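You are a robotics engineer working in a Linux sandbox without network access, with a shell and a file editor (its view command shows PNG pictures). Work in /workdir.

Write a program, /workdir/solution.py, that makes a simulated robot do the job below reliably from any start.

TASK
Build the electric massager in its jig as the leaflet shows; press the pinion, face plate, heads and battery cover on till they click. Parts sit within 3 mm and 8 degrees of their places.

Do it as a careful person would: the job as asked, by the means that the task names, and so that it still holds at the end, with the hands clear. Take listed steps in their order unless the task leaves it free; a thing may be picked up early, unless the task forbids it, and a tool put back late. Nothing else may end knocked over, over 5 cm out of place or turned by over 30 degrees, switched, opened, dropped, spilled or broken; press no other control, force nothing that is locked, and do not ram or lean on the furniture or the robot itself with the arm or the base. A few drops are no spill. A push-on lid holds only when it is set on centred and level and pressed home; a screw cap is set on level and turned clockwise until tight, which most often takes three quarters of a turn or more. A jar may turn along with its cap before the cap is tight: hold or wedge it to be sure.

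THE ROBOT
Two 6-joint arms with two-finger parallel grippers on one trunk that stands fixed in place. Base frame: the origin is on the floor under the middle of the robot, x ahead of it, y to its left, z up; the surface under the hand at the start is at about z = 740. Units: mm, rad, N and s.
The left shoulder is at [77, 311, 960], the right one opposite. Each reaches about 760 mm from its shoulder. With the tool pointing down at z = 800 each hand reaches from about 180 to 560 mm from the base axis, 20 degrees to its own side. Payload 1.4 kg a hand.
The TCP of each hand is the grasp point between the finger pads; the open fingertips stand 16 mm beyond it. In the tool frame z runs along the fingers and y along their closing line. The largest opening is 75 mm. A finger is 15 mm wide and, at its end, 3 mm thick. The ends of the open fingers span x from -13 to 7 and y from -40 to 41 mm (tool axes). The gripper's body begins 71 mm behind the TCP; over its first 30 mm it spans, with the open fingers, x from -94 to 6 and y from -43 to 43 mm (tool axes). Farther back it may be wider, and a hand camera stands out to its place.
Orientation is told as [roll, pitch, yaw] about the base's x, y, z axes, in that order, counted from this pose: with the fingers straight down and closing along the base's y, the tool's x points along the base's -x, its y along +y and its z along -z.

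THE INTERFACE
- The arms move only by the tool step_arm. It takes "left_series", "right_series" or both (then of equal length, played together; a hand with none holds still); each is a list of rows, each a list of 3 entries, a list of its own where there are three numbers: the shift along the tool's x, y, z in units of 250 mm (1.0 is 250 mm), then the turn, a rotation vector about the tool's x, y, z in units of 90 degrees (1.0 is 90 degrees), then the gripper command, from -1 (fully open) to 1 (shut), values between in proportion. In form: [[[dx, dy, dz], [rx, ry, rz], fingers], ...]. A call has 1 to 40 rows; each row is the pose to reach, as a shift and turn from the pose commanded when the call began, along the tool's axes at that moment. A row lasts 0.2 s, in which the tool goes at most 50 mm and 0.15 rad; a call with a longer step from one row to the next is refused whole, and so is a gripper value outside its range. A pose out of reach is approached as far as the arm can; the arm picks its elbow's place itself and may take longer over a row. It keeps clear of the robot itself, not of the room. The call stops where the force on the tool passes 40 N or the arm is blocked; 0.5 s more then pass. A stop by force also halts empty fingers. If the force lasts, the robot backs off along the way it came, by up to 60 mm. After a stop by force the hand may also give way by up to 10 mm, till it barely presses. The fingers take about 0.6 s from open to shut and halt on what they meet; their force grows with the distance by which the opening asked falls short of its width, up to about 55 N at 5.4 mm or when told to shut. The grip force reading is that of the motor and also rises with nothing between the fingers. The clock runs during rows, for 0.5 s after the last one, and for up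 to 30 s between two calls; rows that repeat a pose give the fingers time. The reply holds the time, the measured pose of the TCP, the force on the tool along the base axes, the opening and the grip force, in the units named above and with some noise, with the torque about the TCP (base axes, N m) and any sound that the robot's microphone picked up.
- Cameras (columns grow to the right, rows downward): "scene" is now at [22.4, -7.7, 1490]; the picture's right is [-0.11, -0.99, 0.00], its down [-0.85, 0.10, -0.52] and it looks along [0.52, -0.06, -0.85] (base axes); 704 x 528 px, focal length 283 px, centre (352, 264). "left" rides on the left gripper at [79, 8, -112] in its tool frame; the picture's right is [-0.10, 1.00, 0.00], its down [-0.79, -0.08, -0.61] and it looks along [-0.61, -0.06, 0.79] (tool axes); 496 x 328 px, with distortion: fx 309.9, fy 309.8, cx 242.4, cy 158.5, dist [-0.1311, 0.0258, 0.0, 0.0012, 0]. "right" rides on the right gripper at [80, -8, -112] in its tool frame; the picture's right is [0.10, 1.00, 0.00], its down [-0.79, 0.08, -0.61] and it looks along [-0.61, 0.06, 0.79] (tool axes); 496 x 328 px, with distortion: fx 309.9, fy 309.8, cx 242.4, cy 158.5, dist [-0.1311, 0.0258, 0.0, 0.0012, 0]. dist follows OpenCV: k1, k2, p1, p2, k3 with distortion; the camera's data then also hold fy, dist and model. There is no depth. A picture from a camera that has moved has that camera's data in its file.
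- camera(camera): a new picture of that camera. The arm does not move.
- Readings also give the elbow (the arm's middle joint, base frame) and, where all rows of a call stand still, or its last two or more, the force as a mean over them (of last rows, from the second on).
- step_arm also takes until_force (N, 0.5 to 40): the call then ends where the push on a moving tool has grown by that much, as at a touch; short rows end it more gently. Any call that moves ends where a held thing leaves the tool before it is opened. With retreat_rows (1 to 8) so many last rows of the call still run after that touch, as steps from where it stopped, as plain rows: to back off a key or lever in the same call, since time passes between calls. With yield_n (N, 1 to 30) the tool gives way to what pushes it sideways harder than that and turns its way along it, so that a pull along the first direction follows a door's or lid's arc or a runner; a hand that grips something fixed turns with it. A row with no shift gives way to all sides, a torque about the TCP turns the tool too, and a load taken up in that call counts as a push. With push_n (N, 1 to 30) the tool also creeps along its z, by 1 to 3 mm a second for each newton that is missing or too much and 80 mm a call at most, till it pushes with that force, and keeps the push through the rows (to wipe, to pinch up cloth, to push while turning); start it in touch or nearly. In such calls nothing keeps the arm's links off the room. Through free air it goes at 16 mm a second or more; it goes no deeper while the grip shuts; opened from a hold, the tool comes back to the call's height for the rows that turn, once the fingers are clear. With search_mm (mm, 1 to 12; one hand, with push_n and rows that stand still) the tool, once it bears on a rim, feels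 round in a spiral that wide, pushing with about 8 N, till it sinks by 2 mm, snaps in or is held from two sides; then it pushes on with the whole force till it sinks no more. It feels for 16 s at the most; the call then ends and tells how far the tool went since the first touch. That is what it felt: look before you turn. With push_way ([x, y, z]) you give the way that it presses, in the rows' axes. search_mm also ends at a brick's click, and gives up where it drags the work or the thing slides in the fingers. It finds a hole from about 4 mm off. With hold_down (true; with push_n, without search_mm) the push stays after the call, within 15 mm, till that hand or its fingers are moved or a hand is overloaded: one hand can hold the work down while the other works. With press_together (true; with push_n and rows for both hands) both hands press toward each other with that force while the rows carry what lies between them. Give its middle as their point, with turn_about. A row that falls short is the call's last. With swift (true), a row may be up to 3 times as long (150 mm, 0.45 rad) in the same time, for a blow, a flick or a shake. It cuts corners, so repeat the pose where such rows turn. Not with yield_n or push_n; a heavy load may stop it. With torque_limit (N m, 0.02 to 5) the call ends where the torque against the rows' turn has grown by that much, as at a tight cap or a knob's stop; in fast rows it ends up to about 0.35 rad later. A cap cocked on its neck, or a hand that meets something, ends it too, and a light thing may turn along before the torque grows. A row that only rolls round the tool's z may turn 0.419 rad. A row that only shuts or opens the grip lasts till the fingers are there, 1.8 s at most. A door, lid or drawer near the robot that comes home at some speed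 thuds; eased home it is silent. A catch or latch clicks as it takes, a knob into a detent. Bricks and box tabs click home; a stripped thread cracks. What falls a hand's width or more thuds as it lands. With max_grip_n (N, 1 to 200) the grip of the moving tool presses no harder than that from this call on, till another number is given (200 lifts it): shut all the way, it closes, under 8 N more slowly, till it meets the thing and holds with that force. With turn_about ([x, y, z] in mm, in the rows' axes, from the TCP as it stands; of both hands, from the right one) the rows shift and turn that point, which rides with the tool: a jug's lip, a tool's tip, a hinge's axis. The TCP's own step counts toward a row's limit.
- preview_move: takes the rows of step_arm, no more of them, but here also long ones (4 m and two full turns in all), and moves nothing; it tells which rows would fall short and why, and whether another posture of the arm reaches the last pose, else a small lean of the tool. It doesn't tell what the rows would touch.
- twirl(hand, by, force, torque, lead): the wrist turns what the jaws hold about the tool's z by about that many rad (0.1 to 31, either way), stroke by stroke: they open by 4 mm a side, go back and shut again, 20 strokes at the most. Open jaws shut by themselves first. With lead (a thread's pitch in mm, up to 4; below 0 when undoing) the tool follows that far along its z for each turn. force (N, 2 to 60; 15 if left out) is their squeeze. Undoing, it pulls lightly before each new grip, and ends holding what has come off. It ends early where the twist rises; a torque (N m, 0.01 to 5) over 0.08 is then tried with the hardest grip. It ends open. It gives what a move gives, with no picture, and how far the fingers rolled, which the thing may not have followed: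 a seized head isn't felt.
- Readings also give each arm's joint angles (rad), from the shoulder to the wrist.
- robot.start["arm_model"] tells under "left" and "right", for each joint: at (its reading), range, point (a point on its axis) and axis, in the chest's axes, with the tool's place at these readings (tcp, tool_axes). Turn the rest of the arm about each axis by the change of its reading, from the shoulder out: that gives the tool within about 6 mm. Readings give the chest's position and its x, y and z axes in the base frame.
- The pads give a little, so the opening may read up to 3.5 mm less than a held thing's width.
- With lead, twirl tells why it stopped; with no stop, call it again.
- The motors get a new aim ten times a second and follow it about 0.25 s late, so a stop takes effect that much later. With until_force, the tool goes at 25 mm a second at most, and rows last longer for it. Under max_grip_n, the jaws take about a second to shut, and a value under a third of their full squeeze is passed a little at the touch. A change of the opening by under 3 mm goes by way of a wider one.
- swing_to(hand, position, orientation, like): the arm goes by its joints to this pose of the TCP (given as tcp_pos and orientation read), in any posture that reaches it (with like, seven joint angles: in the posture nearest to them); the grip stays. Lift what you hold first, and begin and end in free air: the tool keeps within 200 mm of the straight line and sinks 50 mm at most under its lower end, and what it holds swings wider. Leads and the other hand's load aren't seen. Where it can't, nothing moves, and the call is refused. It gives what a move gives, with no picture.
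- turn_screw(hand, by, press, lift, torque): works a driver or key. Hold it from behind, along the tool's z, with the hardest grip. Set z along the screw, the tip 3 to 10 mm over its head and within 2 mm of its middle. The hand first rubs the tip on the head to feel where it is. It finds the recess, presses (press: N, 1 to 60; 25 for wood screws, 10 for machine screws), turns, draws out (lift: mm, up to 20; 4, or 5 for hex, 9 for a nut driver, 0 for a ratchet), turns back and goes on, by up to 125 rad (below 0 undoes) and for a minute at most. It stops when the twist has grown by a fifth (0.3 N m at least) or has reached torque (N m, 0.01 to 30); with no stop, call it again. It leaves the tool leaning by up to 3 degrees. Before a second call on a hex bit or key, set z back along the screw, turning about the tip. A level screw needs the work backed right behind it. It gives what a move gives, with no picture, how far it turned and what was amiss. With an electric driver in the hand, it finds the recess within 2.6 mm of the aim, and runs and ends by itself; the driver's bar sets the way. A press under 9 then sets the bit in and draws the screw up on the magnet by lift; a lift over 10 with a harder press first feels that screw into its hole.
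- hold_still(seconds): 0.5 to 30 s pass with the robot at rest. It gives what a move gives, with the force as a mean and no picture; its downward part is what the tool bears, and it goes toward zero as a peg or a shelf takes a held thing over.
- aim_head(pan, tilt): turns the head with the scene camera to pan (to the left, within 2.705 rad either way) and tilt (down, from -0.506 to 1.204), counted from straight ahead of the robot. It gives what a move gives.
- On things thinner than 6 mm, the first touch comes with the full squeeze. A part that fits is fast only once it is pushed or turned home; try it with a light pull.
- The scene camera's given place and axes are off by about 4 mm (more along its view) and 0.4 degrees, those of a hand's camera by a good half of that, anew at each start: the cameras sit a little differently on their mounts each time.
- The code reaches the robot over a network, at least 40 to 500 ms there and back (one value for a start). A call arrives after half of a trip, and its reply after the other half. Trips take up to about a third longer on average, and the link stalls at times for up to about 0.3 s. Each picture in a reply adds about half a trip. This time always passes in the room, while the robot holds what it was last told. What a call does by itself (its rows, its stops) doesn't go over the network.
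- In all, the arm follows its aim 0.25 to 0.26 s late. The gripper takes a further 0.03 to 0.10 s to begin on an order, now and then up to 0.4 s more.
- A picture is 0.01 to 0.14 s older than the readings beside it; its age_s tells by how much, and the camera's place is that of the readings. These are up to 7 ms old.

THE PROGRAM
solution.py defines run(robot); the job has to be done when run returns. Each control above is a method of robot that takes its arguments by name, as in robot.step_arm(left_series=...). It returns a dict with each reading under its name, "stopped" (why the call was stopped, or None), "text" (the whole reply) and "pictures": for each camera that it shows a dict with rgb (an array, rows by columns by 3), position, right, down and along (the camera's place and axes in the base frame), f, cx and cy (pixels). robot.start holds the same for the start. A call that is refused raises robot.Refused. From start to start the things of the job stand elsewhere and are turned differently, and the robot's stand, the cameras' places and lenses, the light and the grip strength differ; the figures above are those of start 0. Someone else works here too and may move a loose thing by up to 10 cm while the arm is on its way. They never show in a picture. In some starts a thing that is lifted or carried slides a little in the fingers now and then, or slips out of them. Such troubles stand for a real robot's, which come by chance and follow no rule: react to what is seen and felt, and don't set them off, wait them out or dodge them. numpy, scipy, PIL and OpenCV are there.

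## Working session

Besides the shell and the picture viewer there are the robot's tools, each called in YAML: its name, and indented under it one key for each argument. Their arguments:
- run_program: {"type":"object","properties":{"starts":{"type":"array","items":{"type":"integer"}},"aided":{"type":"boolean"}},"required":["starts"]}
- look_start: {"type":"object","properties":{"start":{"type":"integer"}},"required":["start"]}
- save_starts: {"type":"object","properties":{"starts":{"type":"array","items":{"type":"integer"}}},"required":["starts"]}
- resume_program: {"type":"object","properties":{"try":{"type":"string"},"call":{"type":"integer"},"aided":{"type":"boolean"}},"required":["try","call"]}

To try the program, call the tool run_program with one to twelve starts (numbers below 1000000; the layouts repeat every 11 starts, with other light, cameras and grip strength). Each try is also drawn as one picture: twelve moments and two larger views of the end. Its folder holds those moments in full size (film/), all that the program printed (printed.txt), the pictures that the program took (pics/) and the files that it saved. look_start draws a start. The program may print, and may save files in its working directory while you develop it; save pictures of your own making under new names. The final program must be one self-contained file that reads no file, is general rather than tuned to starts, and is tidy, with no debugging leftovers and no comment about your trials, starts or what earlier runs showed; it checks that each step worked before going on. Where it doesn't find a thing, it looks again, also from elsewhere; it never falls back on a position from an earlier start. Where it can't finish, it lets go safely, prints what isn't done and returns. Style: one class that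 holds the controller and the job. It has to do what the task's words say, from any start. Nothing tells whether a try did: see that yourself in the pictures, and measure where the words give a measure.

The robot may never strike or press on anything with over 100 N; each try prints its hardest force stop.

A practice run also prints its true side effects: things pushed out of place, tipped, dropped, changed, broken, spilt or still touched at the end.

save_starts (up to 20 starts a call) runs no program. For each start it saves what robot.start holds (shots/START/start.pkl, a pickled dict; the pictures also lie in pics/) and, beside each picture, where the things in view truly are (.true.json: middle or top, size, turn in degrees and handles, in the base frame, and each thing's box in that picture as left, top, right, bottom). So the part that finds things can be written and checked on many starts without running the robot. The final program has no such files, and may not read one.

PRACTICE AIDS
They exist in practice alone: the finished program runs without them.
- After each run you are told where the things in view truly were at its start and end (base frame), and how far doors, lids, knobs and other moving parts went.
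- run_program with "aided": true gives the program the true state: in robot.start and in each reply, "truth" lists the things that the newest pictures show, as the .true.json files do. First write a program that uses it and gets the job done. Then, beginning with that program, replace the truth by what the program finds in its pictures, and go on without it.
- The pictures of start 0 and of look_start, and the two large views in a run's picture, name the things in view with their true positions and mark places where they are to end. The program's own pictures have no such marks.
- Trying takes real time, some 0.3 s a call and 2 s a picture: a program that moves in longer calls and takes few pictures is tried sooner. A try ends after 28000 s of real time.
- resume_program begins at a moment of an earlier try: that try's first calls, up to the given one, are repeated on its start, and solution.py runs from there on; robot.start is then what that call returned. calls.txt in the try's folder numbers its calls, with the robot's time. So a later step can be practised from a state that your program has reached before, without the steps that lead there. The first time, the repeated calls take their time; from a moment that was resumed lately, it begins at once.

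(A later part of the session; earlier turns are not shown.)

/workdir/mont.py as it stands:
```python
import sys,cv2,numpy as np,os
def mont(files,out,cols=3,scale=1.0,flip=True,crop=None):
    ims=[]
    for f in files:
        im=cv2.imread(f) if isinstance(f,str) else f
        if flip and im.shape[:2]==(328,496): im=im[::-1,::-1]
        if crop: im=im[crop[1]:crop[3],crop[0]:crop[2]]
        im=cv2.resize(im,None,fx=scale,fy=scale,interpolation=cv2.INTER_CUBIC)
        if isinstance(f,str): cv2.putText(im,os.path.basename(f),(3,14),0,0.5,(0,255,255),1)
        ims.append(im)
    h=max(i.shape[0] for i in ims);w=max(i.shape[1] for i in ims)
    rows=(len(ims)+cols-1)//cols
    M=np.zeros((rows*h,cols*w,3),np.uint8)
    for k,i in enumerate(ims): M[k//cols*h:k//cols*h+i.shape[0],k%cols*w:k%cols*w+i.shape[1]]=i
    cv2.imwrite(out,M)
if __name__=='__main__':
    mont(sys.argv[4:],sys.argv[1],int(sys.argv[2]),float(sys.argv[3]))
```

run_program:
  starts: [11,5,6,8,10]
  aided: true

```text
start 11: the program ran to its end; ended at 94 s after 85 calls; force stops 0; side effects: none; picture: runs/007_start11/film.png
truly, at the start (base frame, mm): small motor middle [628.0, 167.0, 760.0], turned -177.0 degrees; nylon gear middle [495.0, 313.0, 753.0], turned 103.0 degrees; nylon gear middle [556.0, 179.0, 753.0], turned 162.0 degrees; nylon gear middle [383.0, 51.0, 753.0], turned 90.0 degrees; nylon gear middle [503.0, 389.0, 753.0], turned -75.0 degrees; battery pack middle [462.0, 242.0, 749.0], turned 163.0 degrees; switch module middle [430.0, 409.0, 749.0], turned 44.0 degrees; face plate middle [581.0, -172.0, 749.0], turned -36.0 degrees; massage head middle [546.0, -290.0, 752.0], turned 109.0 degrees; massage head middle [330.0, -326.0, 752.0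], turned 51.0 degrees; massage head middle [354.0, -263.0, 752.0], turned 100.0 degrees; massage head middle [602.0, -304.0, 752.0], turned -68.0 degrees; battery cover middle [413.0, -169.0, 751.0], turned -2.0 degrees; massager housing middle [540.0, -14.0, 775.0], turned -90.0 degrees
truly, at the end (base frame, mm): small motor middle [628.0, 167.0, 760.0], turned -177.0 degrees; nylon gear middle [495.0, 313.0, 753.0], turned 103.0 degrees; nylon gear middle [556.0, 179.0, 753.0], turned 162.0 degrees; nylon gear middle [383.0, 51.0, 753.0], turned 90.0 degrees; nylon gear middle [503.0, 389.0, 753.0], turned -75.0 degrees; battery pack middle [462.0, 242.0, 749.0], turned 163.0 degrees; switch module middle [430.0, 409.0, 749.0], turned 44.0 degrees; brass pinion middle [632.0, 309.0, 746.0], turned -24.0 degrees; face plate middle [581.0, -172.0, 749.0], turned -36.0 degrees; massage head middle [546.0, -290.0, 752.0], turned 109.0 degrees; massage head middle [330.0, -326.0, 752.0], turned 51.0 degrees; massage head middle [354.0, -263.0, 752.0], turned 100.0 degrees; massage head middle [602.0, -304.0, 752.0], turned -68.0 degrees; battery cover middle [413.0, -169.0, 751.0], turned -2.0 degrees
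skip [540.  -4. 785.] 330 10 0 [473.46189231  38.14080154 967.34364691] [5.64523299e-01 1.17478327e+00 3.49100000e-02 1.53589000e+00
 1.57077888e+00 8.42318475e-05]
skip [540.  -4. 785.] 400 5 0 [ 459.98693424   46.67494165 1035.69944076] [5.64521502e-01 8.28473255e-01 4.91926131e-01 1.38463935e+00
 1.57077925e+00 8.49690963e-05]
skip [632. 309. 746.] 170 10 0 [646.62422764 309.23010148 797.80684722] [-1.57849746e-02  1.44475322e+00  2.00000000e-01  1.28629202e+00
  1.57077672e+00  7.50242529e-05]
skip [632. 309. 746.] 160 22 0 [642.12991367 309.15938675 792.19925373] [-1.57827747e-02  1.45008263e+00  2.04479578e-01  1.09953664e+00
  1.57078406e+00  7.90954225e-05]
skip [632. 309. 746.] 145 33 0 [644.99169623 309.2044148  784.10394919] [-1.57809760e-02  1.06678948e+00  1.05837276e+00  4.40497828e-01
  1.57079061e+00  7.82377971e-05]
skip [628. 167. 760.] 170 10 0 [642.2408449  163.66543597 811.80684722] [2.29958341e-01 1.42307902e+00 2.00000000e-01 1.29879355e+00
 1.57077664e+00 7.37917645e-05]
skip [628. 167. 760.] 160 22 0 [637.86435202 164.69021335 806.19925373] [2.29960517e-01 1.31432821e+00 4.34910000e-01 1.00330230e+00
 1.57078372e+00 7.83054031e-05]
skip [540.  -4. 785.] 330 10 0 [472.96162381 -45.34033198 967.34364691] [ 5.52606283e-01  1.17224501e+00  3.49100000e-02  1.53589000e+00
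  1.57078579e+00 -1.02936771e-04]
skip [540.  -4. 785.] 400 5 0 [ 459.38535393  -53.71236508 1035.69944076] [ 5.52604396e-01  8.22545528e-01  4.94983312e-01  1.38730185e+00
  1.57078864e+00 -1.05734585e-04]

start 5: the program ran to its end; ended at 102 s after 96 calls; force stops 0; side effects: none; picture: runs/007_start5/film.png
truly, at the start (base frame, mm): small motor middle [339.0, 237.0, 760.0], turned 174.0 degrees; nylon gear middle [582.0, 188.0, 753.0], turned -72.0 degrees; nylon gear middle [403.0, 51.0, 753.0], turned 41.0 degrees; nylon gear middle [562.0, 114.0, 753.0], turned 101.0 degrees; nylon gear middle [635.0, 249.0, 753.0], turned -180.0 degrees; battery pack middle [410.0, 196.0, 749.0], turned -165.0 degrees; switch module middle [563.0, 391.0, 749.0], turned 147.0 degrees; brass pinion middle [529.0, 293.0, 746.0], turned -64.0 degrees; face plate middle [381.0, -118.0, 749.0], turned 149.0 degrees; massage head middle [428.0, -398.0, 752.0], turned 8.0 degrees; massage head middle [580.0, -362.0, 752.0], turned -9.0 degrees; massage head middle [463.0, -295.0, 752.0], turned 98.0 degrees; massage head middle [462.0, 60.0, 752.0], turned -50.0 degrees; battery cover middle [394.0, -273.0, 751.0], turned -102.0 degrees; massager housing middle [540.0, -64.0, 775.0], turned -90.0 degrees
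truly, at the end (base frame, mm): small motor middle [339.0, 237.0, 760.0], turned 174.0 degrees; nylon gear middle [582.0, 188.0, 753.0], turned -72.0 degrees; nylon gear middle [403.0, 51.0, 753.0], turned 41.0 degrees; nylon gear middle [562.0, 114.0, 753.0], turned 101.0 degrees; nylon gear middle [635.0, 249.0, 753.0], turned -180.0 degrees; battery pack middle [410.0, 196.0, 749.0], turned -165.0 degrees; switch module middle [563.0, 391.0, 749.0], turned 147.0 degrees; brass pinion middle [529.0, 293.0, 746.0], turned -64.0 degrees; face plate middle [381.0, -118.0, 749.0], turned 149.0 degrees; massage head middle [428.0, -398.0, 752.0], turned 8.0 degrees; massage head middle [580.0, -362.0, 752.0], turned -9.0 degrees; massage head middle [463.0, -295.0, 752.0], turned 98.0 degrees; massage head middle [462.0, 60.0, 752.0], turned -50.0 degrees; battery cover middle [394.0, -273.0, 751.0], turned -102.0 degrees
skip [540. -54. 785.] 330 10 0 [476.61357306  -7.25251013 967.34364691] [ 6.35388009e-01  1.19605712e+00  3.49100000e-02  1.53589000e+00
  1.57072531e+00 -1.25642036e-04]
skip [540. -54. 785.] 320 20 0.8 [438.891639   -70.78887604 943.50439419] [0.79847789 1.03436448 0.43491    1.39708512 1.85523046 0.93251338]
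skip [540. -54. 785.] 320 20 -0.8 [526.17059853  47.55547586 943.50439419] [ 0.47237665  1.2307115   0.03491     1.53589     1.286261   -0.93260904]
skip [540. -54. 785.] 400 5 0 [ 463.77687729    2.214553   1035.69944076] [ 6.35348750e-01  8.64914840e-01  4.74241167e-01  1.37127428e+00
  1.57078274e+00 -9.20716793e-05]
skip [529. 293. 746.] 145 33 0 [541.99185729 292.80609168 784.10394919] [ 1.48456147e-02  6.90594685e-01  1.77642218e+00  9.87518336e-02
  1.57069676e+00 -1.30944261e-04]
skip [540. -54. 785.] 330 10 0 [469.90869148 -89.92179562 967.34364691] [4.73634723e-01 8.87180456e-01 5.80640942e-01 1.49915104e+00
 1.57073202e+00 6.94518862e-05]
skip [540. -54. 785.] 400 5 0 [ 455.71415732  -97.19649438 1035.69944076] [4.73635177e-01 7.88266087e-01 5.12957173e-01 1.41066548e+00
 1.57072931e+00 6.98761087e-05]

start 6: the program ran to its end; ended at 87 s after 71 calls; force stops 0; side effects: none; picture: runs/007_start6/film.png
truly, at the start (base frame, mm): small motor middle [570.0, 105.0, 760.0], turned -58.0 degrees; nylon gear middle [673.0, 39.0, 753.0], turned 91.0 degrees; nylon gear middle [593.0, 249.0, 753.0], turned 11.0 degrees; nylon gear middle [505.0, 370.0, 753.0], turned -166.0 degrees; nylon gear middle [431.0, 111.0, 753.0], turned -163.0 degrees; battery pack middle [635.0, -26.0, 749.0], turned -60.0 degrees; switch module middle [460.0, 180.0, 749.0], turned -151.0 degrees; brass pinion middle [672.0, 178.0, 746.0], turned 81.0 degrees; face plate middle [362.0, -289.0, 749.0], turned 102.0 degrees; massage head middle [461.0, 13.0, 752.0], turned 169.0 degrees; massage head middle [442.0, -87.0, 752.0], turned 102.0 degrees; massage head middle [647.0, -110.0, 752.0], turned 104.0 degrees; massage head middle [549.0, -227.0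, 752.0], turned -70.0 degrees; battery cover middle [380.0, -398.0, 751.0], turned -156.0 degrees; massager housing middle [540.0, -64.0, 775.0], turned -90.0 degrees
truly, at the end (base frame, mm): small motor middle [570.0, 105.0, 760.0], turned -58.0 degrees; nylon gear middle [673.0, 39.0, 753.0], turned 91.0 degrees; nylon gear middle [593.0, 249.0, 753.0], turned 11.0 degrees; nylon gear middle [505.0, 370.0, 753.0], turned -166.0 degrees; nylon gear middle [431.0, 111.0, 753.0], turned -163.0 degrees; battery pack middle [635.0, -26.0, 749.0], turned -60.0 degrees; switch module middle [460.0, 180.0, 749.0], turned -151.0 degrees; brass pinion middle [672.0, 178.0, 746.0], turned 81.0 degrees; face plate middle [362.0, -289.0, 749.0], turned 102.0 degrees; massage head middle [461.0, 13.0, 752.0], turned 169.0 degrees; massage head middle [442.0, -87.0, 752.0], turned 102.0 degrees; massage head middle [647.0, -110.0, 752.0], turned 104.0 degrees; massage head middle [549.0, -227.0, 752.0], turned -70.0 degrees; battery cover middle [380.0, -398.0, 751.0], turned -156.0 degrees
skip [540. -54. 785.] 330 10 0 [476.61357306  -7.25251013 967.34364691] [6.35476823e-01 1.19602438e+00 3.49100000e-02 1.53589000e+00
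 1.57085011e+00 9.61723252e-05]
skip [540. -54. 785.] 320 20 0.8 [438.891639   -70.78887604 943.50439419] [0.79861905 1.03444621 0.43491    1.39694739 1.8553658  0.93281098]
skip [540. -54. 785.] 320 20 -0.8 [526.17059853  47.55547586 943.50439419] [ 0.47232904  1.23074505  0.03491     1.53589     1.28633042 -0.93252182]
skip [540. -54. 785.] 400 5 0 [ 463.77687729    2.214553   1035.69944076] [6.35437252e-01 8.64683772e-01 4.74679488e-01 1.37118949e+00
 1.57090680e+00 1.25664714e-04]
skip [672. 178. 746.] 170 10 0 [686.34381006 175.14061303 797.80684722] [1.96791767e-01 1.45518349e+00 2.00000000e-01 1.24039509e+00
 1.57085923e+00 1.34345163e-04]
skip [672. 178. 746.] 160 22 0 [681.93567395 176.01935911 792.19925373] [1.96798879e-01 1.46376792e+00 2.03466884e-01 1.05602252e+00
 1.57084204e+00 1.06164389e-04]
skip [672. 178. 746.] 145 33 0 [684.74258221 175.45981204 784.10394919] [1.96796923e-01 1.38171760e+00 4.34734157e-01 7.46119749e-01
 1.57083251e+00 1.11048758e-04]
skip [540. -54. 785.] 330 10 0 [469.90869148 -89.92179562 967.34364691] [4.73628187e-01 8.86833119e-01 5.81355899e-01 1.49881221e+00
 1.57074262e+00 2.16959889e-05]
skip [540. -54. 785.] 400 5 0 [ 455.71415732  -97.19649438 1035.69944076] [4.73628868e-01 7.88221555e-01 5.13089063e-01 1.41063024e+00
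 1.57073956e+00 2.16996720e-05]

start 8: the program ran to its end; ended at 100 s after 89 calls; force stops 0; side effects: none; picture: runs/007_start8/film.png
truly, at the start (base frame, mm): small motor middle [339.0, 141.0, 760.0], turned 173.0 degrees; nylon gear middle [367.0, 283.0, 753.0], turned 111.0 degrees; nylon gear middle [459.0, 206.0, 753.0], turned -37.0 degrees; nylon gear middle [454.0, 116.0, 753.0], turned -1.0 degrees; nylon gear middle [652.0, 97.0, 753.0], turned 83.0 degrees; battery pack middle [621.0, 326.0, 749.0], turned -87.0 degrees; switch module middle [540.0, 232.0, 749.0], turned 44.0 degrees; brass pinion middle [453.0, -60.0, 746.0], turned 170.0 degrees; face plate middle [601.0, -199.0, 749.0], turned -102.0 degrees; massage head middle [672.0, -72.0, 752.0], turned 72.0 degrees; massage head middle [408.0, -307.0, 752.0], turned -95.0 degrees; massage head middle [632.0, -3.0, 752.0], turned -174.0 degrees; massage head middle [393.0, 136.0, 752.0], turned -121.0 degrees; battery cover middle [384.0, -140.0, 751.0], turned -135.0 degrees; massager housing middle [540.0, 36.0, 775.0], turned -90.0 degrees
truly, at the end (base frame, mm): small motor middle [339.0, 141.0, 760.0], turned 173.0 degrees; nylon gear middle [367.0, 283.0, 753.0], turned 111.0 degrees; nylon gear middle [459.0, 206.0, 753.0], turned -37.0 degrees; nylon gear middle [454.0, 116.0, 753.0], turned -1.0 degrees; nylon gear middle [652.0, 97.0, 753.0], turned 83.0 degrees; battery pack middle [621.0, 326.0, 749.0], turned -87.0 degrees; switch module middle [540.0, 232.0, 749.0], turned 44.0 degrees; brass pinion middle [453.0, -60.0, 746.0], turned 170.0 degrees; face plate middle [601.0, -199.0, 749.0], turned -102.0 degrees; massage head middle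 [672.0, -72.0, 752.0], turned 72.0 degrees; massage head middle [408.0, -307.0, 752.0], turned -95.0 degrees; massage head middle [632.0, -3.0, 752.0], turned -174.0 degrees; massage head middle [393.0, 136.0, 752.0], turned -121.0 degrees; battery cover middle [384.0, -140.0, 751.0], turned -135.0 degrees
skip [540.  46. 785.] 330 10 0 [470.38564492  82.83759623 967.34364691] [ 4.86521630e-01  9.31995578e-01  4.96027282e-01  1.53589000e+00
  1.57073456e+00 -1.34784331e-04]
skip [540.  46. 785.] 400 5 0 [ 456.28770092   90.29775826 1035.69944076] [ 4.86520642e-01  7.93609290e-01  5.09696512e-01  1.40616207e+00
  1.57074197e+00 -1.35004917e-04]
skip [621. 326. 749.] 170 10 0 [635.61035514 326.67712876 800.80684722] [-4.64804149e-02  1.43688993e+00  2.00000000e-01  1.30093758e+00
  1.57073737e+00 -1.12792379e-04]
skip [540.  46. 785.] 330 10 0 [ 4.76108661e+02 -5.50071355e-02  9.67343647e+02] [ 6.24377026e-01  1.19256014e+00  3.49100000e-02  1.53589000e+00
  1.57078866e+00 -7.86831886e-05]
skip [540.  46. 785.] 320 20 0.8 [525.06638006 -55.3989843  943.50439419] [ 0.45989121  1.22778125  0.03491     1.53589     1.28600246 -0.93426804]
skip [540.  46. 785.] 320 20 -0.8 [439.08030648  63.88805419 943.50439419] [0.78899576 1.0307555  0.43491    1.41450708 1.8556196  0.93432848]
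skip [540.  46. 785.] 400 5 0 [ 463.16971257   -9.38183219 1035.69944076] [ 6.24349299e-01  8.59230950e-01  4.76979174e-01  1.37308747e+00
  1.57083427e+00 -5.60704077e-05]

start 10: the program ran to its end; ended at 98 s after 89 calls; force stops 0; side effects: none; picture: runs/007_start10/film.png
truly, at the start (base frame, mm): small motor middle [303.0, 247.0, 760.0], turned 115.0 degrees; nylon gear middle [584.0, 251.0, 753.0], turned -109.0 degrees; nylon gear middle [675.0, 473.0, 753.0], turned 14.0 degrees; nylon gear middle [334.0, 313.0, 753.0], turned -177.0 degrees; nylon gear middle [523.0, 301.0, 753.0], turned -131.0 degrees; battery pack middle [583.0, 141.0, 749.0], turned 178.0 degrees; switch module middle [404.0, 394.0, 749.0], turned -150.0 degrees; brass pinion middle [579.0, 350.0, 746.0], turned -142.0 degrees; face plate middle [497.0, -78.0, 749.0], turned -175.0 degrees; massage head middle [375.0, 188.0, 752.0], turned -137.0 degrees; massage head middle [396.0, -48.0, 752.0], turned -164.0 degrees; massage head middle [428.0, 205.0, 752.0], turned 114.0 degrees; massage head middle [404.0, -241.0, 752.0], turned -167.0 degrees; battery cover middle [474.0, -220.0, 751.0], turned 13.0 degrees; massager housing middle [490.0, 86.0, 775.0], turned -90.0 degrees
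truly, at the end (base frame, mm): small motor middle [303.0, 247.0, 760.0], turned 115.0 degrees; nylon gear middle [584.0, 251.0, 753.0], turned -109.0 degrees; nylon gear middle [675.0, 473.0, 753.0], turned 14.0 degrees; nylon gear middle [334.0, 313.0, 753.0], turned -177.0 degrees; nylon gear middle [523.0, 301.0, 753.0], turned -131.0 degrees; battery pack middle [583.0, 141.0, 749.0], turned 178.0 degrees; switch module middle [404.0, 394.0, 749.0], turned -150.0 degrees; brass pinion middle [579.0, 350.0, 746.0], turned -142.0 degrees; face plate middle [497.0, -78.0, 749.0], turned -175.0 degrees; massage head middle [375.0, 188.0, 752.0], turned -137.0 degrees; massage head middle [396.0, -48.0, 752.0], turned -164.0 degrees; massage head middle [428.0, 205.0, 752.0], turned 114.0 degrees; massage head middle [404.0, -241.0, 752.0], turned -167.0 degrees; battery cover middle [474.0, -220.0, 751.0], turned 13.0 degrees
skip [490.  96. 785.] 400 5 0 [ 404.43104796  136.59550283 1035.69944076] [ 4.42893250e-01  6.35027569e-01  7.28005376e-01  1.53589000e+00
  1.57070225e+00 -4.77017155e-05]
skip [579. 350. 746.] 170 10 0 [593.55863283 351.40256578 797.80684722] [-9.61183004e-02  1.34284801e+00  3.83265972e-01  1.23798716e+00
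  1.57070162e+00 -4.20374047e-05]
skip [579. 350. 746.] 145 33 0 [591.9334239  351.2459946  784.10394919] [-9.61204727e-02  8.59957704e-01  1.45931114e+00  2.46361312e-01
  1.57069492e+00 -4.22614283e-05]
skip [490.  96. 785.] 330 10 0 [432.06479704  42.64572006 967.34364691] [ 7.44202879e-01  1.14121890e+00  1.32678046e-01  1.53589000e+00
  1.57087748e+00 -1.67073740e-04]
skip [490.  96. 785.] 320 20 0.8 [487.28045156  -6.45667903 943.50439419] [ 0.57728094  1.22342649  0.03491     1.53589     1.28557986 -0.93712911]
skip [490.  96. 785.] 320 20 -0.8 [387.6664177  101.71007491 943.50439419] [0.91117851 1.22334448 0.03491    1.53589    1.85618965 0.93683976]
skip [490.  96. 785.] 400 5 0 [ 420.33205534   31.84068352 1035.69944076] [ 7.44186405e-01  1.06528410e+00  3.49100000e-02  1.53589000e+00
  1.57090264e+00 -1.56239418e-04]
```

```bash
cd /workdir && ls -la && cat kin.py && cat dev0.py
```

```text
total 96
drwxr-xr-x  8 agent agent  4096 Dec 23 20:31 .
drwxr-xr-x 22 root  root   4096 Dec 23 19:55 ..
drwxr-xr-x  2 agent agent  4096 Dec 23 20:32 __pycache__
-rw-r--r--  1 agent agent  1153 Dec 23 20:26 an1.py
-rw-r--r--  1 agent agent   580 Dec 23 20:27 an2.py
-rw-r--r--  1 agent agent  1371 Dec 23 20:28 an3.py
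-rw-r--r--  1 agent agent  3339 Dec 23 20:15 ba0.py
-rw-r--r--  1 agent agent  3181 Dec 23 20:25 cal_jig.py
-rw-r--r--  1 agent agent  2762 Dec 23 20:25 dbg.py
-rw-r--r--  1 agent agent  2493 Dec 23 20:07 dev0.py
-rw-r--r--  1 agent agent 14099 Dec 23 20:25 geo.py
-rw-r--r--  1 agent agent  1546 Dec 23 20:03 kin.py
-rw-r--r--  1 agent agent   842 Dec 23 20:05 mont.py
drwxr-xr-x  2 agent agent  4096 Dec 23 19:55 pics
drwxr-xr-x 17 agent agent  4096 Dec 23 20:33 runs
drwxr-xr-x 13 agent agent  4096 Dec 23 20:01 shots
-rw-r--r--  1 agent agent  1889 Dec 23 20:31 solution.py
drwxr-xr-x  3 agent agent  4096 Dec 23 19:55 start0
-rw-r--r--  1 agent agent   513 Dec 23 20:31 truth.py
drwxr-xr-x  2 agent agent  4096 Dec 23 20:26 v
import numpy as np
from scipy.spatial.transform import Rotation as Rot
R0=np.diag([-1.,1.,-1.])
def rpy2R(o): return Rot.from_euler('xyz',o).as_matrix()@R0
def rot(axis,a):
    return Rot.from_rotvec(np.asarray(axis,float)*a).as_matrix()
class Arm:
    def __init__(s,m,chest=(0,0,960)):
        idx=[0,1,3,4,5,6]
        s.at=np.array(m['at'])[idx]; s.rng=np.array(m['range'])[idx]
        s.pt=np.array(m['point'])[idx]+chest; s.ax=np.array(m['axis'])[idx]; s.ax/=np.linalg.norm(s.ax,axis=1)[:,None]
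        s.tcp=np.array(m['tcp'])+chest; s.R=Rot.from_matrix(np.array(m['tool_axes']).T).as_matrix()
    def fk(s,q,jac=False):
        R=np.eye(3);t=np.zeros(3);P=[];A=[]
        for i in range(6):
            P.append(R@s.pt[i]+t);A.append(R@s.ax[i])
            r=rot(s.ax[i],q[i]-s.at[i]); t=t+R@(s.pt[i]-r@s.pt[i]); R=R@r
        p=R@s.tcp+t
        if jac:
            P=np.array(P);A=np.array(A)
            return p,R@s.R,np.vstack([np.cross(A,p-P).T,A.T]),P
        return p,R@s.R
    def ik(s,p,R,q0=None):
        q=s.at.copy() if q0 is None else np.array(q0,float)
        for it in range(60):
            pp,RR,J,_=s.fk(q,True)
            e=np.r_[p-pp,200*Rot.from_matrix(R@RR.T).as_rotvec()]
            if np.abs(e).max()<0.01: return q,0.
            J=J.copy();J[3:]*=200
            dq=np.linalg.solve(J.T@J+25*np.eye(6),J.T@e)
            dq*=min(1,0.4/np.abs(dq).max())
            q=np.clip(q+dq,s.rng[:,0],s.rng[:,1])
        return q,np.abs(e).max()
def toolR(yaw,lean):
    return rot([0,0,1],yaw)@rot([0,1,0],-lean)@R0
import numpy as np, time, pickle
from kin import *
BASE={'left':np.array([60,300.]),'right':np.array([60,-300.])}
IDX=[0,1,3,4,5,6]
class C:
    def __init__(s,robot):
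        s.r=robot; s.last=robot.start; s.log=[]
        s.arm={h:Arm(s.last['arm_model'][h]) for h in BASE}
        s.qc={h:s.arm[h].at.copy() for h in BASE}
        s.g={'left':-1,'right':-1}
        s.log.append(('start',robot.start))
    def pose(s,h): return np.array(s.last[h+'_tcp_pos']),rpy2R(s.last[h+'_orientation'])
    def q(s,h): return np.array(s.last[h+'_joint angles'])[IDX]
    def rows(s,h,qs):
        a=s.arm[h];p0,R0_=a.fk(s.qc[h]);rows=[]
        for q in qs:
            p,R=a.fk(q)
            rows.append([list(R0_.T@(p-p0)/250),list(Rot.from_matrix(R0_.T@R).as_rotvec()/(np.pi/2)),s.g[h]])
        return rows
    def play(s,h,qs,tag='',**kw):
        s.last=s.r.step_arm(**{h+'_series':s.rows(h,qs)},**kw)
        s.qc[h]=np.array(qs[-1])
        s.log.append(('move',h,tag,s.qc[h].copy(),s.last))
        if s.last['stopped'] or 'out of reach' in s.last['text']: print('!!',s.last['text'])
    def goq(s,h,q,tag='',step=35,hold=0,**kw):
        a=s.arm[h];q0=s.qc[h]
        P=[a.fk(q0+(q-q0)*t) for t in np.linspace(0,1,11)]
        L=max(np.linalg.norm(P[i+1][0]-P[i][0]) for i in range(10))*10
        A=max(Rot.from_matrix(P[i+1][1]@P[i][1].T).magnitude() for i in range(10))*10
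        n=int(max(1,np.ceil(L/step),np.ceil(A/0.13)))
        s.play(h,[q0+(q-q0)*(i+1)/n for i in range(n)]+[q]*hold,tag,**kw)
    def ik(s,h,p,R):
        a=s.arm[h]
        q,e=a.ik(np.array(p,float),R,s.qc[h])
        if e>0.1: q,e=a.ik(np.array(p,float),R,[0,0.8,1,1,1.57,0])
        ok=e<0.1 and q[2]>0.4 and np.all(q>a.rng[:,0]+0.04) and np.all(q<a.rng[:,1]-0.04)
        return q,ok
    def pic(s,cam,tag=''):
        r=s.r.camera(camera=cam); s.log.append(('pic',cam,tag,r['pictures'][cam],s.last,r.get('truth')))
        return r['pictures'][cam]
    def look(s,h,target,dist,lean,yaw=None,dyaw=0,roll=0,d=(-0.45,0,0.893),minz=835):
        target=np.array(target,float)
        if yaw is None:
            v=target[:2]-BASE[h]; yaw=np.arctan2(v[1],v[0])+dyaw
        R=rot([0,0,1],yaw)@rot([1,0,0],roll)@toolR(0,np.radians(lean))
        p=target-R@(np.array([79.5,0,-112])+np.array(d)*dist)
        q,ok=s.ik(h,p,R)
        if not ok or p[2]<minz: print('skip',target,dist,lean,dyaw,p,q); return
        s.goq(h,q,hold=1)
        return s.pic(h)
    def save(s): pickle.dump(s.log,open('log.pkl','wb'))
```

```bash
cd /workdir && cat geo.py && cat dbg.py
```

```text
import itertools
from types import SimpleNamespace as Record

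import cv2
import numpy as np
from scipy.spatial.transform import Rotation

# ---------------------------------------------------------------- poses (4x4, mm)

X, Y, Z = np.eye(3)


def turn(vector):
    return cv2.Rodrigues(np.asarray(vector, float))[0]


def rotvec(matrix):
    return Rotation.from_matrix(matrix[:3, :3]).as_rotvec()


def pose(position=(0, 0, 0), rotation=np.eye(3)):
    result = np.eye(4)
    result[:3, :3], result[:3, 3] = rotation, position
    return result


def upright(position, yaw=0.0):
    return pose(position, turn(Z * yaw))


def inverse(frame):
    return pose(-frame[:3, :3].T @ frame[:3, 3], frame[:3, :3].T)


def carry(frame, points):
    return np.asarray(points, float) @ frame[:3, :3].T + frame[:3, 3]


def nudged(frame, step):
    """The frame shifted by step[:3] and turned about its own origin by step[3:]."""
    return pose(frame[:3, 3] + step[:3], turn(step[3:]) @ frame[:3, :3])


def difference(frame, other):
    """The step that takes other to frame."""
    return np.r_[frame[:3, 3] - other[:3, 3], rotvec(frame[:3, :3] @ other[:3, :3].T)]


def raised(frame, height):
    return pose(Z * height) @ frame


def yaw_of(frame):
    return np.arctan2(frame[1, 0] - frame[0, 1], frame[0, 0] + frame[1, 1])


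def tilt_of(frame):
    return np.arccos(np.clip(frame[2, 2], -1, 1))


def wrapped(angle, period=2 * np.pi):
    return (angle + period / 2) % period - period / 2


def unit(vectors):
    return vectors / np.maximum(np.linalg.norm(vectors, axis=-1, keepdims=True), 1e-9)


# ---------------------------------------------------------------- solids


def cylinder(radius, low, high, x=0.0, y=0.0, bore=0.0):
    return Record(planes=np.array([[0, 0, 1, -high], [0, 0, -1, low]], float),
                  radius=radius, bore=bore, centre=np.array([x, y], float))


def block(x0, x1, y0, y1, low, high):
    planes = [[1, 0, 0, -x1], [-1, 0, 0, x0], [0, 1, 0, -y1], [0, -1, 0, y0],
              [0, 0, 1, -high], [0, 0, -1, low]]
    return Record(planes=np.array(planes, float), radius=0.0)


def hull(points):
    from scipy.spatial import ConvexHull
    return Record(planes=np.unique(ConvexHull(points).equations.round(6), axis=0), radius=0.0)


def round_span(start, way, centre, radius):
    """Where the rays start + t * way enter and leave an endless upright cylinder."""
    offset, flat = start[:, :2] - centre, way[:, :2]
    a = (flat ** 2).sum(1) + 1e-12
    b = (offset * flat).sum(1)
    root = np.sqrt(np.maximum(b * b - a * ((offset ** 2).sum(1) - radius ** 2), 0))
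    return (-b - root) / a, (-b + root) / a


def hidden(points, eye, solids, grow):
    """Which points the solids, grown by that much, hide from the eye."""
    way = eye - points
    result = np.zeros(len(points), bool)
    for solid in solids:
        normals = solid.planes[:, :3].T
        rate = way @ normals + 1e-12
        cross = -(points @ normals + solid.planes[:, 3] - grow) / rate
        enter = np.where(rate < 0, cross, 0).max(1).clip(0)
        leave = np.where(rate > 0, cross, 1).min(1).clip(max=1)
        if solid.radius:
            first, last = round_span(points, way, solid.centre, solid.radius + grow)
            enter, leave = np.maximum(enter, first), np.minimum(leave, last)
            if solid.bore:
                first, last = round_span(points, way, solid.centre, solid.bore - grow)
                leave = np.where((first <= enter) & (last >= leave), enter, leave)
        result |= leave > enter + 1e-6
    return result


def clearance(points, solids):
    """About how far each point is from the nearest solid; below zero inside."""
    result = np.full(points.shape[:-1], np.inf)
    for solid in solids:
        gap = (points @ solid.planes[:, :3].T + solid.planes[:, 3]).max(-1)
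        if solid.radius:
            out = np.linalg.norm(points[..., :2] - solid.centre, axis=-1)
            gap = np.maximum(gap, out - solid.radius)
            if solid.bore:
                gap = np.maximum(gap, solid.bore - out)
        result = np.minimum(result, gap)
    return result


# ---------------------------------------------------------------- edges
# An edge sample is a row: point (3), direction along the edge (3), direction across it
# towards its outer side (3), and tone: 1 if the inner side is the brighter, -1 if it is
# the darker, 0 if either may be.


def samples(points, along, out, tone):
    points = np.asarray(points, float)
    return np.hstack([points, np.broadcast_to(along, points.shape),
                      np.broadcast_to(out, points.shape), np.full((len(points), 1), tone)])


def ring(radius, z, x=0.0, y=0.0, tone=0, spacing=2.0):
    count = max(12, int(2 * np.pi * radius / spacing) // 4 * 4)
    angle = (np.arange(count) + 0.5) * 2 * np.pi / count
    out = np.c_[np.cos(angle), np.sin(angle), 0 * angle]
    return samples(out * radius + [x, y, z], np.cross(Z, out), out, tone)


def line(start, end, out, tone=0, spacing=2.0):
    start, end = np.array(start, float), np.array(end, float)
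    count = max(1, round(np.linalg.norm(end - start) / spacing))
    share = (np.arange(count)[:, None] + 0.5) / count
    return samples(start + share * (end - start), unit(end - start), out, tone)


def rectangle(x0, x1, y0, y1, z, corner, tone=0, spacing=2.0):
    return np.vstack(
        [line((x, y0 + corner, z), (x, y1 - corner, z), out, tone, spacing) for x, out in ((x0, -X), (x1, X))]
        + [line((x0 + corner, y, z), (x1 - corner, y, z), out, tone, spacing) for y, out in ((y0, -Y), (y1, Y))])


def flanks(eye, radius, low, high, x=0.0, y=0.0, tone=0, spacing=1.5):
    """The two outlines of an upright cylinder as seen from the eye."""
    to_eye = np.array([eye[0] - x, eye[1] - y])
    spread = np.arccos(min(1.0, radius / max(np.linalg.norm(to_eye), 1e-6)))
    result = []
    for angle in np.arctan2(to_eye[1], to_eye[0]) + np.array([-spread, spread]):
        out = np.array([np.cos(angle), np.sin(angle), 0])
        foot = out * radius + [x, y, 0]
        result.append(line(foot + Z * low, foot + Z * high, out, tone, spacing))
    return np.vstack(result)


# ---------------------------------------------------------------- pictures


def make_view(picture):
    """A picture with its lens and its camera's frame (x right, y down, z along the view)."""
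    axes = np.array([picture["right"], picture["down"], picture["along"]]).T
    rgb = np.asarray(picture["rgb"], np.float32)
    return Record(rgb=rgb, smooth=cv2.GaussianBlur(rgb, (0, 0), 0.7), blockers=[],
                  frame=pose(picture["position"], Rotation.from_matrix(axes).as_matrix()),
                  focal=np.array([picture["f"], picture.get("fy", picture["f"])], float),
                  centre=np.array([picture["cx"], picture["cy"]], float) - 0.5,
                  lens=np.array(picture.get("dist", np.zeros(5)), float))


def project(view, points):
    """Pixels of points; those behind the camera or far out of its view land far outside."""
    local = (np.asarray(points, float) - view.frame[:3, 3]) @ view.frame[:3, :3]
    depth = np.maximum(local[..., 2], 1e-3)
    x, y = local[..., 0] / depth, local[..., 1] / depth
    k1, k2, p1, p2, k3 = view.lens
    r2 = np.minimum(x * x + y * y, 2.0)
    scale = 1 + r2 * (k1 + r2 * (k2 + r2 * k3))
    xy = np.clip(x * y, -2, 2)
    bent = np.stack([x * scale + 2 * p1 * xy + p2 * (r2 + 2 * np.minimum(x * x, 2)),
                     y * scale + 2 * p2 * xy + p1 * (r2 + 2 * np.minimum(y * y, 2))], -1)
    return np.clip(bent * view.focal + view.centre, -1e4, 1e4)


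def in_picture(view, pixels, margin=0.0):
    size = np.array(view.rgb.shape[1::-1]) - 1
    return ((pixels >= margin) & (pixels <= size - margin)).all(-1)


def colours_at(image, pixels):
    flat = pixels.reshape(-1, pixels.shape[-2], 2).astype(np.float32)
    found = cv2.remap(image, flat[..., 0], flat[..., 1], cv2.INTER_LINEAR, borderMode=cv2.BORDER_REPLICATE)
    return found.reshape(pixels.shape[:-1] + image.shape[2:])


def unblocked(view, points):
    """Which points are in the picture and behind none of the view's blockers."""
    free = in_picture(view, project(view, points), 3)
    for frame, solids, grow in view.blockers:
        back = inverse(frame)
        free[free] = ~hidden(carry(back, points[free]), carry(back, view.frame[:3, 3]), solids, grow)
    return free


def visible_edges(view, shape, frame):
    """A shape's edge samples and which of them the view shows."""
    eye = carry(inverse(frame), view.frame[:3, 3])
    edges = shape.edges(eye)
    seen = ~hidden(edges[:, :3], eye, shape.solids, -0.35)
    seen[seen] = unblocked(view, carry(frame, edges[seen, :3]))
    return edges, seen


def edges_in_picture(view, edges, frame):
    """Pixel, direction along and outward direction of each edge sample."""
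    points = carry(frame, edges[:, :3])
    pixels = project(view, points)
    along = unit(project(view, points + 0.1 * edges[:, 3:6] @ frame[:3, :3].T) - pixels)
    out = project(view, points + 0.1 * edges[:, 6:9] @ frame[:3, :3].T) - pixels
    across = along[:, ::-1] * [1, -1]
    return pixels, along, across * np.where((across * out).sum(1) < 0, -1, 1)[:, None]


STRIDE = 0.5


def edge_profiles(view, pixels, along, across, tone, reach):
    """How sharply the colour changes across each sample, every STRIDE px within the reach."""
    steps = np.arange(-round(reach / STRIDE) - 1, round(reach / STRIDE) + 2) * STRIDE
    track = pixels[:, None] + steps[None, :, None] * across[:, None]
    colour = sum(colours_at(view.smooth, track + side * along[:, None]) for side in (-1, 0, 1)) / 3
    slope = (colour[:, :-2] - colour[:, 2:]) / (2 * STRIDE)
    strength = np.sqrt((slope ** 2).mean(-1))
    return strength * np.where(slope.mean(-1) * tone[:, None] < 0, 0.15, 1.0)


def nearest_edges(profiles, spread):
    """For each profile the offset (px) of its best edge, near ones preferred, and its weight."""
    middle = (profiles.shape[1] - 1) // 2
    inner = profiles[:, 1:-1]
    peak = (inner >= profiles[:, :-2]) & (inner > profiles[:, 2:])
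    offsets = (np.arange(1, profiles.shape[1] - 1) - middle) * STRIDE
    merit = peak * np.sqrt(inner) * np.exp(-0.5 * (offsets / spread) ** 2)
    best = merit.argmax(1)
    rows = np.arange(len(best))
    before, top, after = (profiles[rows, best + k] for k in range(3))
    shift = 0.5 * (before - after) / np.minimum(before - 2 * top + after, -1e-6)
    weight = (merit[rows, best] > 0) * top ** 2 / (top ** 2 + 36.0)
    return offsets[best] + np.clip(shift, -1, 1) * STRIDE, weight


def edge_rates(view, edges, frame, across):
    """How far each sample moves across its edge (px) for a step of the frame."""
    points = carry(frame, edges[:, :3])
    pixels = project(view, points)
    push = np.stack([((project(view, points + 0.01 * axis) - pixels) * across).sum(1) for axis in np.eye(3)], 1) * 100
    return np.hstack([push, np.cross(points - frame[:3, 3], push)])


def fit(shape, views, frame, prior, trust, spreads=(2.5, 1.8, 1.2, 0.9, 0.7, 0.7)):
    """Moves the frame till the shape's edges lie on those of the views.

    trust is the information matrix of the prior frame. Gives the frame, the share of the
    edges that were found, their number and the information that they hold.
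    """
    shown = []
    for view in views:
        edges, seen = visible_edges(view, shape, frame)
        if seen.sum() >= 4:
            shown.append((view, edges[seen]))
    if not shown:
        return Record(frame=frame, match=0.0, count=0, information=np.zeros((6, 6)))
    for spread in spreads:
        rates, offsets, weights = [], [], []
        for view, edges in shown:
            pixels, along, across = edges_in_picture(view, edges, frame)
            offset, weight = nearest_edges(edge_profiles(view, pixels, along, across, edges[:, 9], 2 * spread + 1), spread)
            rates.append(edge_rates(view, edges, frame, across))
            offsets.append(offset)
            weights.append(weight)
        rates, offsets, weights = np.vstack(rates), np.concatenate(offsets), np.concatenate(weights)
        step, pull = np.zeros(6), trust @ difference(prior, frame)
        for _ in range(4):
            agree = weights / (1 + ((offsets - rates @ step) / (0.7 * spread)) ** 2) ** 2
            information = rates.T @ (rates * agree[:, None])
            step = np.linalg.solve(information + trust, rates.T @ (agree * offsets) + pull)
        frame = nudged(frame, step)
    left = offsets - rates @ step
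    return Record(frame=frame, match=float(np.mean(weights * np.exp(-0.5 * (left / 0.7) ** 2))),
                  count=len(left), information=information)


def best_shifts(view, shape, frame, reach, count):
    """The frames, shifted across the view by up to reach px, at which the edges match best."""
    edges, seen = visible_edges(view, shape, frame)
    if seen.sum() < 4:
        return []
    edges = edges[seen][::max(1, seen.sum() // 250)]
    pixels, along, across = edges_in_picture(view, edges, frame)
    steps = np.arange(-round(reach), round(reach) + 1.0)
    shifts = np.stack(np.meshgrid(steps, steps), -1)
    track = pixels[:, None] + shifts.reshape(1, -1, 2)
    slope = colours_at(view.smooth, track - 0.7 * across[:, None]) - colours_at(view.smooth, track + 0.7 * across[:, None])
    strength = (slope ** 2).mean(-1) * np.where(slope.mean(-1) * edges[:, 9:] < 0, 0.02, 1.0)
    score = np.sqrt(strength / (strength + 300.0)).mean(0).reshape(shifts.shape[:2]).astype(np.float32)
    peaks = score >= cv2.dilate(score, np.ones((3, 3)))
    order = np.argsort(-score[peaks])[:count]
    depth = (carry(frame, edges[:, :3].mean(0)) - view.frame[:3, 3]) @ view.frame[:3, 2]
    return [(float(value), pose(view.frame[:3, :2] @ (shift / view.focal * depth)) @ frame)
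            for value, shift in zip(score[peaks][order], shifts[peaks][order])]


def trust_of(*deviations):
    """An information matrix from three deviations in mm and three in degrees."""
    return np.diag(1 / (np.array(deviations, float) * np.repeat([1, np.pi / 180], 3)) ** 2)
from geo import *
import pickle
from mont import mont
np.set_printoptions(precision=2,suppress=True,linewidth=190)
def draw(view,items,scale=3,crop=True,size=None,pad=12):
    im=cv2.resize(view.rgb.astype(np.uint8)[...,::-1],None,fx=scale,fy=scale,interpolation=cv2.INTER_CUBIC)
    allp=[]
    for shape,frame in items:
        e,seen=visible_edges(view,shape,frame);e=e[seen]
        if not len(e): continue
        px,al,ac=edges_in_picture(view,e,frame)
        off,w=nearest_edges(edge_profiles(view,px,al,ac,e[:,9],3),1.0)
        for p,o,ww in zip(px,off,w):
            col=(0,255,0) if abs(o)<0.6 and ww>0.3 else (0,0,255) if ww>0.3 else (255,128,0)
            cv2.circle(im,tuple(np.round(((p+.5)*scale-.5)*16).astype(int)),16,col,-1,cv2.LINE_AA,4)
        allp.append(px)
    if crop and allp:
        p=np.vstack(allp);a=np.maximum((p.min(0)-pad)*scale,0).astype(int);b=((p.max(0)+pad)*scale).astype(int)
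        im=im[a[1]:b[1],a[0]:b[0]]
    if view.rgb.shape[0]==328: im=im[::-1,::-1]
    if size: 
        k=size/max(im.shape[:2]);im=cv2.resize(im,None,fx=k,fy=k,interpolation=cv2.INTER_AREA if k<1 else cv2.INTER_CUBIC)
    return np.ascontiguousarray(im)
def show6(d): return np.r_[d[:3],np.degrees(d[3:])]
def bundle(make,params,free,items,iters=6,spread=1.0,trust=None,verbose=True):
    """items: list of [view,frame]; refines the free parameters and all frames."""
    for it in range(iters):
        H=np.eye(len(free))*0.5;g=np.zeros(len(free));sh=make(params);ms=[]
        shp=[make({**params,k:params[k]+0.01}) for k in free]
        for item in items:
            v,fr=item
            tr=trust_of(30,30,30,10,10,10) if trust is None else trust
            r=fit(sh,[v],fr,fr,tr,(spread*1.3,spread,spread*.8));fr=item[1]=r.frame;ms.append(r.match)
            e,seen=visible_edges(v,sh,fr);eye=carry(inverse(fr),v.frame[:3,3])
            if seen.sum()<10: continue
            px,al,ac=edges_in_picture(v,e[seen],fr)
            off,w=nearest_edges(edge_profiles(v,px,al,ac,e[seen,9],2*spread+1),spread)
            w=w/(1+(off/(.7*spread))**2)**2
            A=edge_rates(v,e[seen],fr,ac);cols=[]
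            for s2 in shp:
                e2=s2.edges(eye)
                cols.append(((project(v,carry(fr,e2[seen,:3]))-px)*ac).sum(1)*100 if len(e2)==len(e) else 0*off)
            B=np.array(cols).T
            AA=A.T@(A*w[:,None])+tr;AB=A.T@(B*w[:,None])
            H+=B.T@(B*w[:,None])-AB.T@np.linalg.solve(AA,AB);g+=B.T@(w*off)-AB.T@np.linalg.solve(AA,A.T@(w*off))
        d=np.linalg.solve(H,g)*1.4
        for k,x in zip(free,d): params[k]+=float(x)
    if verbose: print('match',np.round(np.mean(ms),3),{k:(round(params[k],2),round(float(s),2)) for k,s in zip(free,np.sqrt(np.diag(np.linalg.inv(H))))})
    return params
```

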